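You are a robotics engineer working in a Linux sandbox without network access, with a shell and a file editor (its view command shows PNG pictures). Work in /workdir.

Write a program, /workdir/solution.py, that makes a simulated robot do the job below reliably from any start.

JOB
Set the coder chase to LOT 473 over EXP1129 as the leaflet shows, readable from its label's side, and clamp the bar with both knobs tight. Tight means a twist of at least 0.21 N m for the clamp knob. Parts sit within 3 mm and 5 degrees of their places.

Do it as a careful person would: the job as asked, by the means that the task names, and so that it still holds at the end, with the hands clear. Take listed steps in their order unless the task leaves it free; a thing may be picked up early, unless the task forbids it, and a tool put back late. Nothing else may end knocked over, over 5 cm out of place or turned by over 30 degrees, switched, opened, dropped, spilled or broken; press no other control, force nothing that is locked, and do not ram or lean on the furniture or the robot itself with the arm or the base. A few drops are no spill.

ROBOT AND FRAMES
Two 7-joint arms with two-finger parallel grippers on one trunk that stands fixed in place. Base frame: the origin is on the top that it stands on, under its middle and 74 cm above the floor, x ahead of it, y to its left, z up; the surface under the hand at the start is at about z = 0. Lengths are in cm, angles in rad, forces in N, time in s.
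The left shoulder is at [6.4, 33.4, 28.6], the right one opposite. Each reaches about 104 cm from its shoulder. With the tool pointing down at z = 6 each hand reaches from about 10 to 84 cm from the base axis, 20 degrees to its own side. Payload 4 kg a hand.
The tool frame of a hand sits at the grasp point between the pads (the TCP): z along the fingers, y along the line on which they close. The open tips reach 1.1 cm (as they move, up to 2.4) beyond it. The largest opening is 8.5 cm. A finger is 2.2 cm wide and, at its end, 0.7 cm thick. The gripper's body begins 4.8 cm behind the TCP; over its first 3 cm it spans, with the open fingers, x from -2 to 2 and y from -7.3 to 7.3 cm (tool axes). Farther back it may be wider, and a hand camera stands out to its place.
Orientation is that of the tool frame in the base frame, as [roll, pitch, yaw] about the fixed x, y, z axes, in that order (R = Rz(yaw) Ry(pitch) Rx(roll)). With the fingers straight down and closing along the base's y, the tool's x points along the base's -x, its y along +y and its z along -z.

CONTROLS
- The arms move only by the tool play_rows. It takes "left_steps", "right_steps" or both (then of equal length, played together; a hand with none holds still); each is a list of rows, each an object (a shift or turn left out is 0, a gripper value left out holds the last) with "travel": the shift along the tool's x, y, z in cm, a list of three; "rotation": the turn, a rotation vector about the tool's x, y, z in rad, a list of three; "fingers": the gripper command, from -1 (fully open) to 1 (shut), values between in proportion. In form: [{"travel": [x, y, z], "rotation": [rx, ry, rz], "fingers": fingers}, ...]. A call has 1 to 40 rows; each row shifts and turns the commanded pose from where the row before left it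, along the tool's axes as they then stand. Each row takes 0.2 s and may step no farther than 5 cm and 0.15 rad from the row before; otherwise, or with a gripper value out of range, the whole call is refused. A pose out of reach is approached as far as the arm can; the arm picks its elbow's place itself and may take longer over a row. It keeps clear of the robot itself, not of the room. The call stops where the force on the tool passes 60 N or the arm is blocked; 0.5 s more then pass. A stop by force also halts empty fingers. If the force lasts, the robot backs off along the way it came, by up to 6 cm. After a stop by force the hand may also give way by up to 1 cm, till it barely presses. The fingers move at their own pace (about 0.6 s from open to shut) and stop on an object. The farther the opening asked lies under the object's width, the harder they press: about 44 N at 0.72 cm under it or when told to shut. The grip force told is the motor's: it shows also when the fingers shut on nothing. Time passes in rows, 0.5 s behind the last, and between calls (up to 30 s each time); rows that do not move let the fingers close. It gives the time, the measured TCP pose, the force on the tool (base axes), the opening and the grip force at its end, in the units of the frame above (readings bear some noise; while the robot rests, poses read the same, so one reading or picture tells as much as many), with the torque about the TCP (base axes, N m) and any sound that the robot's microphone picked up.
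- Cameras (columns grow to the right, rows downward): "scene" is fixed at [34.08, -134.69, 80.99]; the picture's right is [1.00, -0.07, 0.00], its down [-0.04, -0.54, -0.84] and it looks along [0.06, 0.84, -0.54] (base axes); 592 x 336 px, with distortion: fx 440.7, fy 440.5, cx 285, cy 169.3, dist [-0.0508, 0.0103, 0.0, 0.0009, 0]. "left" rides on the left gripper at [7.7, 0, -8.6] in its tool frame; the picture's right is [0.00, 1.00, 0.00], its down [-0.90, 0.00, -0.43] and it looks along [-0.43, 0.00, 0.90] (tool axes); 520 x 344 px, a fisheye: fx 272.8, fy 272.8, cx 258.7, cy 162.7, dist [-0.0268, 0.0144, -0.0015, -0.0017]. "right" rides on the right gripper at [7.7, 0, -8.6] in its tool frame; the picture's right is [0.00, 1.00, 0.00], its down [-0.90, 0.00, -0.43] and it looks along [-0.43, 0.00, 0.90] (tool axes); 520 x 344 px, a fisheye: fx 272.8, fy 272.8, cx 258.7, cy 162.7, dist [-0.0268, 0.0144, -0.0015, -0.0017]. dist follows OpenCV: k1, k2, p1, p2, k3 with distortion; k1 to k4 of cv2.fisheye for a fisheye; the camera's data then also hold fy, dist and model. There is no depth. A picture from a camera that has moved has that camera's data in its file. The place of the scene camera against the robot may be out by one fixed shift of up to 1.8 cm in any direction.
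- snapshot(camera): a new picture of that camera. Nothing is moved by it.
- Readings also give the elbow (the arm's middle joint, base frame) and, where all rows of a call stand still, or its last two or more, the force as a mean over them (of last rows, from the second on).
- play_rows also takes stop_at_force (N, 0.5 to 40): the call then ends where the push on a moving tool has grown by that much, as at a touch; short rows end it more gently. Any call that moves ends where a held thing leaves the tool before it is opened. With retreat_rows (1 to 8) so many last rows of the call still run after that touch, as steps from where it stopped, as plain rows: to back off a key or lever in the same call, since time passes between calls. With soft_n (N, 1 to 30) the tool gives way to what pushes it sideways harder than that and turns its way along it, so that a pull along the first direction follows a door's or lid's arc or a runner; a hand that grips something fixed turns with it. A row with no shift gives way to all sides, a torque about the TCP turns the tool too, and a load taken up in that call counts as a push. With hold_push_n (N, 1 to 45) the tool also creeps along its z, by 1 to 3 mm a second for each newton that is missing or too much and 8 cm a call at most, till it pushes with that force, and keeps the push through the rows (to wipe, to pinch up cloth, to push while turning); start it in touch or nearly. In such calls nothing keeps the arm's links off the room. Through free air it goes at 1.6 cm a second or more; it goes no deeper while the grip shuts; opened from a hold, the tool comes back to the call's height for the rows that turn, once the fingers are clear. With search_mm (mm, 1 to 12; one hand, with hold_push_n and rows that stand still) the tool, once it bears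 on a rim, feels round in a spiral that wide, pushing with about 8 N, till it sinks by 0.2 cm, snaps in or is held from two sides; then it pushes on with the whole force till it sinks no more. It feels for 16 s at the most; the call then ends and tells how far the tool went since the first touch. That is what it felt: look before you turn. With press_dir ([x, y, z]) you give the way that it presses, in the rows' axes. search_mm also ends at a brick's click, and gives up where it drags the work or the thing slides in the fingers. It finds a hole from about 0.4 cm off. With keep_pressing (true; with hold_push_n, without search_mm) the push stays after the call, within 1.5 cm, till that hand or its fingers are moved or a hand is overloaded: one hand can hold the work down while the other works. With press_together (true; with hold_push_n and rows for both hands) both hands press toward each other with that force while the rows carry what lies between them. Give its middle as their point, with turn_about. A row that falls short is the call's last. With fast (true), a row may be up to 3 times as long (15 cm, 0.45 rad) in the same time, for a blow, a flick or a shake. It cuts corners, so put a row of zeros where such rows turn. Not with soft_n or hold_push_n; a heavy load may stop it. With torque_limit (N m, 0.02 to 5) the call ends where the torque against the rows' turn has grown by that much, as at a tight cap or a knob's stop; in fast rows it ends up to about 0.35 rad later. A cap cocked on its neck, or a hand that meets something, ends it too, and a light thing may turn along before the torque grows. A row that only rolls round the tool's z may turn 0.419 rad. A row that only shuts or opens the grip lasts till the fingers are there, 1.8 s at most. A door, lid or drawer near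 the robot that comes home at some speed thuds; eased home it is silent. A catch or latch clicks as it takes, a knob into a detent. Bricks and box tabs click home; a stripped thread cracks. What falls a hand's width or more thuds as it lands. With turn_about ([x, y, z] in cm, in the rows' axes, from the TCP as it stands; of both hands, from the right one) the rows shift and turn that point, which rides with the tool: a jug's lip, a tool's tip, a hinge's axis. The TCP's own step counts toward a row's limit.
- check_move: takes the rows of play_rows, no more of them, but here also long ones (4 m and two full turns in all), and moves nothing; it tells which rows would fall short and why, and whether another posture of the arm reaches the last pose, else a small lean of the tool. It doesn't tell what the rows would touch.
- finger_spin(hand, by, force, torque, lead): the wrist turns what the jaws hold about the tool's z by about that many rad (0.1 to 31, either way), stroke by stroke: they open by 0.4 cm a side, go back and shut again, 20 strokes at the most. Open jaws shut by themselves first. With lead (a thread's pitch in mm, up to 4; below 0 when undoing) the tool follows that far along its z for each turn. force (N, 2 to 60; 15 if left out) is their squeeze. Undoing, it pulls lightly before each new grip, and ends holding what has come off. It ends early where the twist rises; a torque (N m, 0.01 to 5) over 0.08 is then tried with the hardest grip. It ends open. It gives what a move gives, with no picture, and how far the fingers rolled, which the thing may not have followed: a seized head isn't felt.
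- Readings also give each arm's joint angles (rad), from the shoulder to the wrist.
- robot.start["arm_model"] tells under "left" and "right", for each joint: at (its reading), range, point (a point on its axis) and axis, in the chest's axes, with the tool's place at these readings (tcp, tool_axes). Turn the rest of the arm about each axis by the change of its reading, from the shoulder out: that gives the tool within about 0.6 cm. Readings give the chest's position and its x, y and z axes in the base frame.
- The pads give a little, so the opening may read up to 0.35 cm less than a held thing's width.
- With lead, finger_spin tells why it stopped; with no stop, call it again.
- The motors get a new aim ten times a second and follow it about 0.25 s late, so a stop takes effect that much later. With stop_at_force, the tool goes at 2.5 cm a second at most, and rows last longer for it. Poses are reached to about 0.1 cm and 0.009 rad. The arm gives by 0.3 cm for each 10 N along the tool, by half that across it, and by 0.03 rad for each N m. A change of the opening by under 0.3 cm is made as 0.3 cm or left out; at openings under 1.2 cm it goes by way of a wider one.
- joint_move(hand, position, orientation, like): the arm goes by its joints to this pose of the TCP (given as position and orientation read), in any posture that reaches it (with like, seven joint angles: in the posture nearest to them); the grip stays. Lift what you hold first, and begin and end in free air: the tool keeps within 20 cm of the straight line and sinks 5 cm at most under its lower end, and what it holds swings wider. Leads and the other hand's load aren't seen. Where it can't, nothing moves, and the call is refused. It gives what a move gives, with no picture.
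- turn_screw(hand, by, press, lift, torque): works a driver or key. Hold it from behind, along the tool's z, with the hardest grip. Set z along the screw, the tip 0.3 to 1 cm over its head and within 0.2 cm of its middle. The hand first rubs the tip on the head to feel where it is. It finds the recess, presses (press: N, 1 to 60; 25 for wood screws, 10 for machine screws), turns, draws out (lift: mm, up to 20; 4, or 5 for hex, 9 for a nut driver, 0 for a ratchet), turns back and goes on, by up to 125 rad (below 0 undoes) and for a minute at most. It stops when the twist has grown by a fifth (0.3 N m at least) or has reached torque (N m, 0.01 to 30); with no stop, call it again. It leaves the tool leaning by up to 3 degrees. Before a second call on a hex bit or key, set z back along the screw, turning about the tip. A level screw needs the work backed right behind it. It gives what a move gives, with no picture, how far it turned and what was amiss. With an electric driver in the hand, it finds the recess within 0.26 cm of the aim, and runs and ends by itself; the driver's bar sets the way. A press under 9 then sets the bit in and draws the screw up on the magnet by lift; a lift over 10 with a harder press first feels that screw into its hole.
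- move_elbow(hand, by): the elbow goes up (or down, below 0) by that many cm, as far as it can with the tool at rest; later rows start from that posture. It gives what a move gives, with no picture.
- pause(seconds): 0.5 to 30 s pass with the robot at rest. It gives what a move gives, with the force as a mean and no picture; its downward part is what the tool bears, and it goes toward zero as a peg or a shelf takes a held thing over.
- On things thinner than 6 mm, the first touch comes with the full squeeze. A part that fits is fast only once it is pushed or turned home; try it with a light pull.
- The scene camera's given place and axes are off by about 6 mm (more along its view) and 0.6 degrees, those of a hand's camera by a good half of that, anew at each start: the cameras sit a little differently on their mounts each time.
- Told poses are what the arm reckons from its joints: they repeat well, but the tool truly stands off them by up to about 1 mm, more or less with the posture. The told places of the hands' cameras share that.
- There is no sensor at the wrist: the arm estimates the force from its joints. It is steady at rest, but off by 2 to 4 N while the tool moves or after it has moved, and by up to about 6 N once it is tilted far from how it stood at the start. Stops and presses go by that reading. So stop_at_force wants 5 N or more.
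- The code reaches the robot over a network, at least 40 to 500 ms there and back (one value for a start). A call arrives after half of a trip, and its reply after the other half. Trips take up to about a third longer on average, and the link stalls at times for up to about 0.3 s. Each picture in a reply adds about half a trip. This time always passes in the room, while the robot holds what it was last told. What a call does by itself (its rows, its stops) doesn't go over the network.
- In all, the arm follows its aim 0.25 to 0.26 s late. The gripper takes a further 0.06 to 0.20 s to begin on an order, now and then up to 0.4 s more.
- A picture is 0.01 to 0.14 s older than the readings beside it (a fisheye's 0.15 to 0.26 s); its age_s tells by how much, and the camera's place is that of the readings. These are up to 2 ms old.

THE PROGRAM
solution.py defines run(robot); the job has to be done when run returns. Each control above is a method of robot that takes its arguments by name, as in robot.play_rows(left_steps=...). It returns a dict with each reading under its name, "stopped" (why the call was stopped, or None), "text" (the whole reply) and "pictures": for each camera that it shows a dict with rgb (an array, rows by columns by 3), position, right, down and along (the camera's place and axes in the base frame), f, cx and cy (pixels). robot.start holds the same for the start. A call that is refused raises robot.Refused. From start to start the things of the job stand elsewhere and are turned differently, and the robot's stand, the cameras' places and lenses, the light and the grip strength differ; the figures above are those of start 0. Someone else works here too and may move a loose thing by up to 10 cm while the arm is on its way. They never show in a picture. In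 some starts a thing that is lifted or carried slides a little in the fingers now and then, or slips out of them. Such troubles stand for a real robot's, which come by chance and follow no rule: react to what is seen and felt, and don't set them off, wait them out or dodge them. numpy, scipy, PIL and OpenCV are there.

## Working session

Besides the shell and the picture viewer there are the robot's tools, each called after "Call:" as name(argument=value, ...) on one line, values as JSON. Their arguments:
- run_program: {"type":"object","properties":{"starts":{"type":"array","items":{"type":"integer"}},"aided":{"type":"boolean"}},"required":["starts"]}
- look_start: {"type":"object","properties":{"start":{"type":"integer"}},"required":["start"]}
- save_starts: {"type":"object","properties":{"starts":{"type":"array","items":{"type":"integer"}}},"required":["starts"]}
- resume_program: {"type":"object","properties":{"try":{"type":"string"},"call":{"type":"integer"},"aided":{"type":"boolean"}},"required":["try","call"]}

Start 0 reads:
time: 0.0
left_position: [53.68, -8.06, 28.71]
left_orientation: [3.138, 0.0, -3.14]
left_contact_force: [0.0, 0.0, 0.0]
left_moment: [0.0, 0.0, 0.0]
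left_gripper_width: 8.51
left_gripper_force: 0.1
left_joint angles: [0.714, 0.855, 0.014, 0.606, -0.009, 1.684, 2.435]
left_elbow: [30.29, 12.6, 56.22]
right_position: [40.89, -62.07, 32.11]
right_orientation: [3.14, 0.0, 3.14]
right_contact_force: [0.0, 0.0, 0.0]
right_moment: [0.0, 0.0, 0.0]
right_gripper_width: 8.51
right_gripper_force: 0.1
right_joint angles: [-0.438, 0.356, 0.384, 1.393, -0.134, 1.421, -2.321]
right_elbow: [19.29, -39.91, 67.89]
chest position: [-0.01, 0.01, 28.58]
chest axes: [[1.0, -0.0002, 0.0], [0.0002, 1.0, 0.0], [0.0, 0.0, 1.0]]
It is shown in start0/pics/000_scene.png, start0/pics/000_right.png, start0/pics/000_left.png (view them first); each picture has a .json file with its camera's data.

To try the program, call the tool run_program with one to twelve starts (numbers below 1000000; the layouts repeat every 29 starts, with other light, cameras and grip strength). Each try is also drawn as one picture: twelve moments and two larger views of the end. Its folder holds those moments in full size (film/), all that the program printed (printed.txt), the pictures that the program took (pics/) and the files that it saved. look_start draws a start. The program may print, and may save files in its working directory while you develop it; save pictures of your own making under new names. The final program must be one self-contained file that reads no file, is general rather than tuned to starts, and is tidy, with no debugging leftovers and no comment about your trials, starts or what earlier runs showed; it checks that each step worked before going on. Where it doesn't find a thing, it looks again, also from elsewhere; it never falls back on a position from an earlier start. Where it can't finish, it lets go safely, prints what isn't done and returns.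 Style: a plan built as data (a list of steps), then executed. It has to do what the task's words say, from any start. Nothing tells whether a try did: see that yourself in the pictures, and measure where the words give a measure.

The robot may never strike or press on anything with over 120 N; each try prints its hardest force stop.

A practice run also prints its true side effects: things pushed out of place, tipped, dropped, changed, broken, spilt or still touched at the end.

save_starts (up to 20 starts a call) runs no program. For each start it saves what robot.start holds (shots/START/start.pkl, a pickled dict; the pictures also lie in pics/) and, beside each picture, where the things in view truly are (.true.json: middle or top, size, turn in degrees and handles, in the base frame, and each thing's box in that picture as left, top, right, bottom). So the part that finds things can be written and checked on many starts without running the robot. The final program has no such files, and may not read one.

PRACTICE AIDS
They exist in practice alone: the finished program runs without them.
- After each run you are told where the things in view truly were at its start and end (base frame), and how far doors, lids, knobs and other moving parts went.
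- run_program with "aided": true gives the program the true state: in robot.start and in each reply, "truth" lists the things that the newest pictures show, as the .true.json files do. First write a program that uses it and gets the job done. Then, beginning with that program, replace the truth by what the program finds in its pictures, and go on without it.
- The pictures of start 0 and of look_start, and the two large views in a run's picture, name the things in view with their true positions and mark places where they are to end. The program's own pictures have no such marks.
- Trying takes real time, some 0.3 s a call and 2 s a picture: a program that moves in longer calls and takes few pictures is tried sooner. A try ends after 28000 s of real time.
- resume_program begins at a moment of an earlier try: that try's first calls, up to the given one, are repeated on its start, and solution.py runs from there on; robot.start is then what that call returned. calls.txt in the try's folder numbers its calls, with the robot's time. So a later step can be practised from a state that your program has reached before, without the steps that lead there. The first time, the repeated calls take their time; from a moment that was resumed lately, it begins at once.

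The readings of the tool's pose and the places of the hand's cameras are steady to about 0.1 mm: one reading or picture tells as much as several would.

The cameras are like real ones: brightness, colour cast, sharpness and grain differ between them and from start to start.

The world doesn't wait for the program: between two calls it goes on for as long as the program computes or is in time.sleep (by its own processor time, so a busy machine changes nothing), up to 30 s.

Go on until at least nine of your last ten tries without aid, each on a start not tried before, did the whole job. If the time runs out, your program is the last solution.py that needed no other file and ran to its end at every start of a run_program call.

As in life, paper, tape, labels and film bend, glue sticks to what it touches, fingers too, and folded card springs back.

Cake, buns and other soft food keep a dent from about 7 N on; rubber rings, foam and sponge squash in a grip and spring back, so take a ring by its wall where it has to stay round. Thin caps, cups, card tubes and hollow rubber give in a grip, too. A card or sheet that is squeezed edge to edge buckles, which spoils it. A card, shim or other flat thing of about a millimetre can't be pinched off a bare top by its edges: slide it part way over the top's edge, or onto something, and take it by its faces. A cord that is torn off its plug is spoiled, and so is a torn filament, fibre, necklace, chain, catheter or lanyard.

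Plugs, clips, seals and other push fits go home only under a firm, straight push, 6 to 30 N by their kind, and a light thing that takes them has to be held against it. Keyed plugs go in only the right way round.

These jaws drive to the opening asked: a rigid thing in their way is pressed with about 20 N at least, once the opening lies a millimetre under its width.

```bash
cd /workdir; ls -laR . | head -50; cat start0/pics/*.json
```

```text
.:
total 16
drwxr-xr-x  4 agent agent 4096 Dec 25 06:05 .
drwxr-xr-x 22 root  root  4096 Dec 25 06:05 ..
drwxr-xr-x  2 agent agent 4096 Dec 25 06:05 pics
drwxr-xr-x  3 agent agent 4096 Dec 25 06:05 start0

./pics:
total 8
drwxr-xr-x 2 agent agent 4096 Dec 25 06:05 .
drwxr-xr-x 4 agent agent 4096 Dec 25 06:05 ..

./start0:
total 12
drwxr-xr-x 3 agent agent 4096 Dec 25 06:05 .
drwxr-xr-x 4 agent agent 4096 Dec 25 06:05 ..
drwxr-xr-x 2 agent agent 4096 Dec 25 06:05 pics

./start0/pics:
total 876
drwxr-xr-x 2 agent agent   4096 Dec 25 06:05 .
drwxr-xr-x 3 agent agent   4096 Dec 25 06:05 ..
-rw-r--r-- 1 agent agent    270 Jan  1  1970 000_left.json
-rw-r--r-- 1 agent agent 333612 Jan  1  1970 000_left.png
-rw-r--r-- 1 agent agent    268 Jan  1  1970 000_right.json
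-rw-r--r-- 1 agent agent 264105 Jan  1  1970 000_right.png
-rw-r--r-- 1 agent agent    271 Jan  1  1970 000_scene.json
-rw-r--r-- 1 agent agent 272377 Jan  1  1970 000_scene.png
{"position": [45.96, -8.05, 37.37], "right": [-0.0002, 1.0, 0.0027], "down": [0.9025, -0.001, 0.4306], "along": [0.4306, 0.0025, -0.9026], "f": 272.8, "cx": 258.7, "cy": 162.7, "fy": 272.8, "dist": [-0.0268, 0.0144, -0.0015, -0.0017], "model": "fisheye", "age_s": 0.209}{"position": [33.23, -61.99, 40.75], "right": [0.0022, 1.0, 0.0011], "down": [0.9027, -0.0025, 0.4302], "along": [0.4302, 0.0, -0.9027], "f": 272.8, "cx": 258.7, "cy": 162.7, "fy": 272.8, "dist": [-0.0268, 0.0144, -0.0015, -0.0017], "model": "fisheye", "age_s": 0.163}{"position": [34.08, -134.69, 80.99], "right": [0.9977, -0.0685, 0.0], "down": [-0.037, -0.5395, -0.8412], "along": [0.0576, 0.8392, -0.5407], "f": 440.7, "cx": 285.0, "cy": 169.3, "fy": 440.5, "dist": [-0.0508, 0.0103, 0.0, 0.0009, 0], "model": "radial", "age_s": 0.028}
```

View /workdir/start0/pics/000_scene.png

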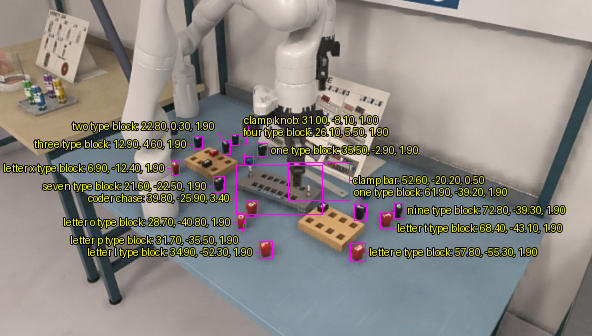

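View /workdir/start0/pics/000_right.png

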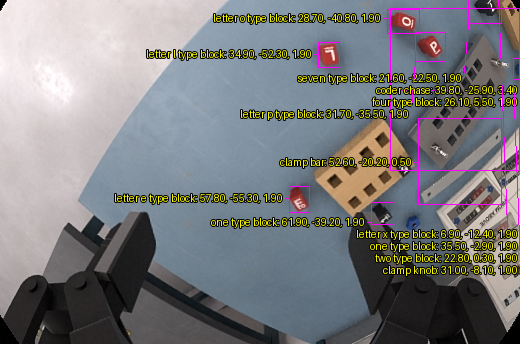

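View /workdir/start0/pics/000_left.png

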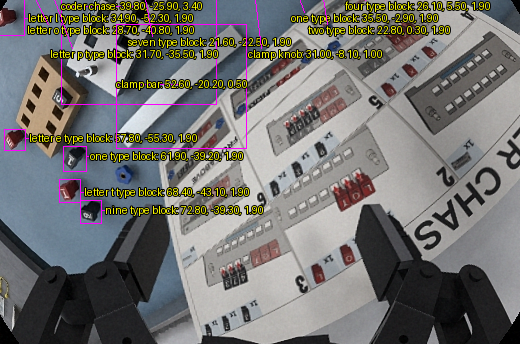

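Call:
save_starts(starts=[0,1,2,3,4,5,6,7,8,9,10,11,12,13,14,15,16,17,18,19])

```text
shots/0: start.pkl, pics/000_scene.true.json, pics/000_right.true.json, pics/000_left.true.json
shots/1: start.pkl, pics/000_scene.true.json, pics/000_right.true.json, pics/000_left.true.json
shots/2: start.pkl, pics/000_scene.true.json, pics/000_right.true.json, pics/000_left.true.json
shots/3: start.pkl, pics/000_scene.true.json, pics/000_right.true.json, pics/000_left.true.json
shots/4: start.pkl, pics/000_scene.true.json, pics/000_right.true.json, pics/000_left.true.json
shots/5: start.pkl, pics/000_scene.true.json, pics/000_right.true.json, pics/000_left.true.json
shots/6: start.pkl, pics/000_scene.true.json, pics/000_right.true.json, pics/000_left.true.json
shots/7: start.pkl, pics/000_scene.true.json, pics/000_right.true.json, pics/000_left.true.json
shots/8: start.pkl, pics/000_scene.true.json, pics/000_right.true.json, pics/000_left.true.json
shots/9: start.pkl, pics/000_scene.true.json, pics/000_right.true.json, pics/000_left.true.json
shots/10: start.pkl, pics/000_scene.true.json, pics/000_right.true.json, pics/000_left.true.json
shots/11: start.pkl, pics/000_scene.true.json, pics/000_right.true.json, pics/000_left.true.json
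shots/12: start.pkl, pics/000_scene.true.json, pics/000_right.true.json, pics/000_left.true.json
shots/13: start.pkl, pics/000_scene.true.json, pics/000_right.true.json, pics/000_left.true.json
shots/14: start.pkl, pics/000_scene.true.json, pics/000_right.true.json, pics/000_left.true.json
shots/15: start.pkl, pics/000_scene.true.json, pics/000_right.true.json, pics/000_left.true.json
shots/16: start.pkl, pics/000_scene.true.json, pics/000_right.true.json, pics/000_left.true.json
shots/17: start.pkl, pics/000_scene.true.json, pics/000_right.true.json, pics/000_left.true.json
shots/18: start.pkl, pics/000_scene.true.json, pics/000_right.true.json, pics/000_left.true.json
shots/19: start.pkl, pics/000_scene.true.json, pics/000_right.true.json, pics/000_left.true.json
```

```bash
cd /workdir; ls -R shots | head -30; nproc; free -g; python3 -c "import cv2, scipy, numpy, sys; print(cv2.__version__, scipy.__version__, numpy.__version__, sys.version)"; pip list 2>/dev/null
```

```text
shots:
0
1
10
11
12
13
14
15
16
17
18
19
2
3
4
5
6
7
8
9

shots/0:
pics
start.pkl

shots/0/pics:
000_left.json
000_left.png
000_left.true.json
2
               total        used        free      shared  buff/cache   available
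Mem:               3           0           3           0           0           3
Swap:              0           0           0
4.12.0 1.16.1 2.3.5 3.13.15 (main, Aug  5 2026, 12:25:43) [GCC 15.3.0]
```

```bash
cd /workdir; ls shots/0/pics; python3 -c "
import json,pickle
for c in ['scene','right','left']:
    d=json.load(open(f'shots/0/pics/000_{c}.true.json'))
    print(c, type(d))
    if c=='scene':
        for x in (d if isinstance(d,list) else d.items()): print(x)
s=pickle.load(open('shots/0/start.pkl','rb'))
for k,v in s.items():
    if k!='pictures': print(k, v)
print({k:(v if k!='rgb' else v.shape) for k,v in s['pictures']['left'].items()})
"; python3 -c "
import pkgutil
print(sorted(m.name for m in pkgutil.iter_modules() if not m.name.startswith('_'))[:400])"; fc-list | head; which gcc g++
```

```text
000_left.json
000_left.png
000_left.true.json
000_right.json
000_right.png
000_right.true.json
000_scene.json
000_scene.png
000_scene.true.json
scene <class 'dict'>
('time_s', 0.0)
('things', [{'name': 'coder chase', 'centre': [39.8, -25.9, 3.4], 'size': [24.0, 10.4, 6.7], 'yaw': -35.0, 'tilt': 0, 'foot_top_z': [0.0, 6.7], 'box': [236, 165, 322, 214]}, {'name': 'letter l type block', 'centre': [34.9, -52.3, 1.9], 'size': [2.0, 2.8, 3.8], 'yaw': -76.0, 'tilt': 0, 'foot_top_z': [0.0, 3.8], 'box': [259, 241, 272, 258]}, {'name': 'letter o type block', 'centre': [28.7, -40.8, 1.9], 'size': [2.0, 2.8, 3.8], 'yaw': 172.0, 'tilt': 0, 'foot_top_z': [0.0, 3.8], 'box': [237, 213, 245, 229]}, {'name': 'letter t type block', 'centre': [68.4, -43.1, 1.9], 'size': [2.0, 2.8, 3.8], 'yaw': -80.0, 'tilt': 0, 'foot_top_z': [0.0, 3.8], 'box': [380, 212, 393, 228]}, {'name': 'four type block', 'centre': [26.1, 5.5, 1.9], 'size': [2.0, 2.8, 3.8], 'yaw': 92.0, 'tilt': 0, 'foot_top_z': [0.0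, 3.8], 'box': [231, 134, 239, 145]}, {'name': 'seven type block', 'centre': [21.6, -22.5, 1.9], 'size': [2.0, 2.8, 3.8], 'yaw': -40.0, 'tilt': 0, 'foot_top_z': [0.0, 3.8], 'box': [213, 176, 224, 192]}, {'name': 'three type block', 'centre': [12.9, 4.6, 1.9], 'size': [2.0, 2.8, 3.8], 'yaw': 145.0, 'tilt': 0, 'foot_top_z': [0.0, 3.8], 'box': [193, 136, 202, 149]}, {'name': 'letter e type block', 'centre': [57.8, -55.3, 1.9], 'size': [2.0, 2.8, 3.8], 'yaw': 121.0, 'tilt': 0, 'foot_top_z': [0.0, 3.8], 'box': [350, 243, 365, 261]}, {'name': 'letter x type block', 'centre': [6.9, -12.4, 1.9], 'size': [2.0, 2.8, 3.8], 'yaw': -141.0, 'tilt': 0, 'foot_top_z': [0.0, 3.8], 'box': [171, 161, 179, 175]}, {'name': 'letter p type block', 'centre': [31.7, -35.5, 1.9], 'size': [2.0, 2.8, 3.8], 'yaw': 134.0, 'tilt': 0, 'foot_top_z': [0.0, 3.8], 'box': [245, 200, 257, 217]}, {'name': 'one type block', 'centre': [35.5, -2.9, 1.9], 'size': [2.0, 2.8, 3.8], 'yaw': 113.0, 'tilt': 0, 'foot_top_z': [0.0, 3.8], 'box': [257, 143, 267, 156]}, {'name': 'one type block', 'centre': [61.9, -39.2, 1.9], 'size': [2.0, 2.8, 3.8], 'yaw': -135.0, 'tilt': 0, 'foot_top_z': [0.0, 3.8], 'box': [354, 204, 366, 220]}, {'name': 'two type block', 'centre': [22.8, 0.3, 1.9], 'size': [2.0, 2.8, 3.8], 'yaw': -155.0, 'tilt': 0, 'foot_top_z': [0.0, 3.8], 'box': [221, 140, 230, 154]}, {'name': 'nine type block', 'centre': [72.8, -39.3, 1.9], 'size': [2.0, 2.8, 3.8], 'yaw': 168.0, 'tilt': 0, 'foot_top_z': [0.0, 3.8], 'box': [394, 203, 403, 218]}, {'name': 'clamp bar', 'centre': [52.6, -20.2, 0.5], 'size': [23.6, 3.0, 1.0], 'yaw': -52.0, 'tilt': 0, 'foot_top_z': [0.0, 1.0], 'box': [288, 162, 349, 200]}, {'name': 'clamp knob', 'centre': [31.0, -8.1, 1.0], 'size': [3.1, 3.0, 1.9], 'yaw': 175.0, 'tilt': 0, 'foot_top_z': [0.0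, 1.9], 'box': [244, 156, 253, 165]}])
right <class 'dict'>
left <class 'dict'>
stopped None
text time: 0.0
left_position: [53.68, -8.06, 28.71]
left_orientation: [3.138, 0.0, -3.14]
left_contact_force: [0.0, 0.0, 0.0]
left_moment: [0.0, 0.0, 0.0]
left_gripper_width: 8.51
left_gripper_force: 0.1
left_joint angles: [0.714, 0.855, 0.014, 0.606, -0.009, 1.684, 2.435]
left_elbow: [30.29, 12.6, 56.22]
right_position: [40.89, -62.07, 32.11]
right_orientation: [3.14, 0.0, 3.14]
right_contact_force: [0.0, 0.0, 0.0]
right_moment: [0.0, 0.0, 0.0]
right_gripper_width: 8.51
right_gripper_force: 0.1
right_joint angles: [-0.438, 0.356, 0.384, 1.393, -0.134, 1.421, -2.321]
right_elbow: [19.29, -39.91, 67.89]
chest position: [-0.01, 0.01, 28.58]
chest axes: [[1.0, -0.0002, 0.0], [0.0002, 1.0, 0.0], [0.0, 0.0, 1.0]]
time 0.0
left_position [53.68, -8.06, 28.71]
left_orientation [3.138, 0.0, -3.14]
left_contact_force [0.0, 0.0, 0.0]
left_moment [0.0, 0.0, 0.0]
left_gripper_width 8.51
left_gripper_force 0.1
left_joint angles [0.714, 0.855, 0.014, 0.606, -0.009, 1.684, 2.435]
left_elbow [30.29, 12.6, 56.22]
right_position [40.89, -62.07, 32.11]
right_orientation [3.14, 0.0, 3.14]
right_contact_force [0.0, 0.0, 0.0]
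right_moment [0.0, 0.0, 0.0]
right_gripper_width 8.51
right_gripper_force 0.1
right_joint angles [-0.438, 0.356, 0.384, 1.393, -0.134, 1.421, -2.321]
right_elbow [19.29, -39.91, 67.89]
chest position [-0.01, 0.01, 28.58]
chest axes [[1.0, -0.0002, 0.0], [0.0002, 1.0, 0.0], [0.0, 0.0, 1.0]]
arm_model {'left': {'at': [0.71384, 0.85451, 0.01449, 0.60511, -0.00803, 1.68442, 2.43508], 'range': [[-3.05433, 3.05433], [-2.19911, 2.19911], [-3.05433, 3.05433], [0.03491, 2.53073], [-3.05433, 3.05433], [-2.04204, 2.04204], [-3.05433, 3.05433]], 'point': [[6.0, 33.0, -12.83], [6.35, 33.41, 0.0], [18.76, 23.5, 13.82], [30.34, 12.62, 27.62], [45.7, -1.3, 29.93], [53.7, -8.14, 31.1], [53.69, -8.09, 14.36]], 'axis': [[0.0, 0.0, -1.0], [0.6548, 0.7558, 0.0], [0.5701, -0.4939, 0.6566], [0.6476, 0.7619, 0.0109], [0.7565, -0.6445, 0.1109], [0.6483, 0.7614, 0.0028], [0.0, 0.0037, -1.0]], 'slides': [False, False, False, False, False, False, False], 'tcp': [53.69, -8.04, 0.15], 'tool_axes': [[-1.0, -0.0012, 0.0], [-0.0012, 1.0, 0.0037], [0.0, 0.0037, -1.0]]}, 'right': {'at': [-0.43808, 0.35675, 0.38432, 1.39207, -0.13387, 1.42017, -2.32199], 'range': [[-3.05433, 3.05433], [-2.19911, 2.19911], [-3.05433, 3.05433], [0.03491, 2.53073], [-3.05433, 3.05433], [-2.04204, 2.04204], [-3.05433, 3.05433]], 'point': [[6.0, -33.0, -12.83], [5.77, -33.49, 0.0], [12.15, -37.18, 19.72], [19.26, -39.86, 39.35], [33.76, -54.49, 36.1], [40.91, -62.13, 34.49], [40.91, -62.09, 17.74]], 'axis': [[0.0, 0.0, 1.0], [0.4242, 0.9056, 0.0], [-0.3162, 0.1481, -0.9371], [0.7114, 0.6905, -0.1309], [-0.6738, 0.7231, 0.152], [0.7317, 0.6817, 0.001], [0.0006, -0.0021, 1.0]], 'slides': [False, False, False, False, False, False, False], 'tcp': [40.9, -62.06, 3.54], 'tool_axes': [[-1.0, 0.0011, 0.0006], [0.0011, 1.0, 0.0021], [-0.0006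, 0.0021, -1.0]]}}
{'position': array([45.96, -8.05, 37.37]), 'right': array([-2.0e-04,  1.0e+00,  2.7e-03]), 'down': array([ 0.9025, -0.001 ,  0.4306]), 'along': array([ 0.4306,  0.0025, -0.9026]), 'f': 272.8, 'cx': 258.7, 'cy': 162.7, 'fy': 272.8, 'dist': array([-0.0268,  0.0144, -0.0015, -0.0017]), 'model': 'fisheye', 'age_s': 0.209, 'rgb': (344, 520, 3)}
['OpenGL', 'PIL', 'abc', 'absl', 'antigravity', 'argparse', 'array', 'ast', 'asyncio', 'base64', 'bdb', 'binascii', 'bisect', 'bz2', 'cProfile', 'calendar', 'cmath', 'cmd', 'code', 'codecs', 'codeop', 'collections', 'colorsys', 'compileall', 'concurrent', 'configparser', 'contextlib', 'contextvars', 'copy', 'copyreg', 'csv', 'ctypes', 'curses', 'cv2', 'dataclasses', 'datetime', 'dbm', 'decimal', 'difflib', 'dis', 'doctest', 'email', 'encodings', 'ensurepip', 'enum', 'etils', 'fcntl', 'filecmp', 'fileinput', 'fnmatch', 'fractions', 'fsspec', 'ftplib', 'functools', 'genericpath', 'getopt', 'getpass', 'gettext', 'glfw', 'glob', 'graphlib', 'grp', 'gzip', 'hashlib', 'heapq', 'hmac', 'html', 'http', 'idlelib', 'imaplib', 'importlib', 'importlib_resources', 'inspect', 'io', 'ipaddress', 'json', 'keyword', 'linecache', 'locale', 'logging', 'lzma', 'mailbox', 'math', 'mimetypes', 'mmap', 'modulefinder', 'mujoco', 'multiprocessing', 'netrc', 'ntpath', 'nturl2path', 'numbers', 'numpy', 'opcode', 'operator', 'optparse', 'os', 'pathlib', 'pdb', 'pickle', 'pickletools', 'pkgutil', 'platform', 'plistlib', 'poplib', 'posixpath', 'pprint', 'profile', 'pstats', 'pty', 'py_compile', 'pyclbr', 'pydoc', 'pydoc_data', 'pyexpat', 'queue', 'quopri', 'random', 're', 'readline', 'reprlib', 'resource', 'rlcompleter', 'robot_link', 'runpy', 'sched', 'scipy', 'secrets', 'select', 'selectors', 'shelve', 'shlex', 'shutil', 'signal', 'site', 'smtplib',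 'socket', 'socketserver', 'sqlite3', 'sre_compile', 'sre_constants', 'sre_parse', 'ssl', 'stat', 'statistics', 'string', 'stringprep', 'struct', 'subprocess', 'symtable', 'sysconfig', 'syslog', 'tabnanny', 'tarfile', 'tempfile', 'termios', 'test', 'textwrap', 'this', 'threading', 'timeit', 'tkinter', 'token', 'tokenize', 'tomllib', 'trace', 'traceback', 'tracemalloc', 'tty', 'turtle', 'turtledemo', 'types', 'typing', 'typing_extensions', 'unicodedata', 'unittest', 'urllib', 'uuid', 'venv', 'warnings', 'wave', 'weakref', 'webbrowser', 'wsgiref', 'xml', 'xmlrpc', 'xxlimited', 'xxlimited_35', 'xxsubtype', 'zipapp', 'zipfile', 'zipimport', 'zipp', 'zlib', 'zoneinfo']bash: fc-list: command not found
which: no gcc in (/usr/local/sbin:/usr/local/bin:/usr/sbin:/usr/bin:/sbin:/bin)
which: no g++ in (/usr/local/sbin:/usr/local/bin:/usr/sbin:/usr/bin:/sbin:/bin)
```

Call:
save_starts(starts=[20,21,22,23,24,25,26,27,28])

```text
shots/20: start.pkl, pics/000_scene.true.json, pics/000_right.true.json, pics/000_left.true.json
shots/21: start.pkl, pics/000_scene.true.json, pics/000_right.true.json, pics/000_left.true.json
shots/22: start.pkl, pics/000_scene.true.json, pics/000_right.true.json, pics/000_left.true.json
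shots/23: start.pkl, pics/000_scene.true.json, pics/000_right.true.json, pics/000_left.true.json
shots/24: start.pkl, pics/000_scene.true.json, pics/000_right.true.json, pics/000_left.true.json
shots/25: start.pkl, pics/000_scene.true.json, pics/000_right.true.json, pics/000_left.true.json
shots/26: start.pkl, pics/000_scene.true.json, pics/000_right.true.json, pics/000_left.true.json
shots/27: start.pkl, pics/000_scene.true.json, pics/000_right.true.json, pics/000_left.true.json
shots/28: start.pkl, pics/000_scene.true.json, pics/000_right.true.json, pics/000_left.true.json
```

```bash
cd /workdir; mkdir -p tmp; python3 -c "
import cv2, numpy as np
for c in ['scene','right','left']:
    im=cv2.imread(f'shots/0/pics/000_{c}.png')
    cv2.imwrite(f'tmp/s0_{c}.png', cv2.resize(im,None,fx=3,fy=3,interpolation=cv2.INTER_CUBIC))
"
```

```text
(no output)
```

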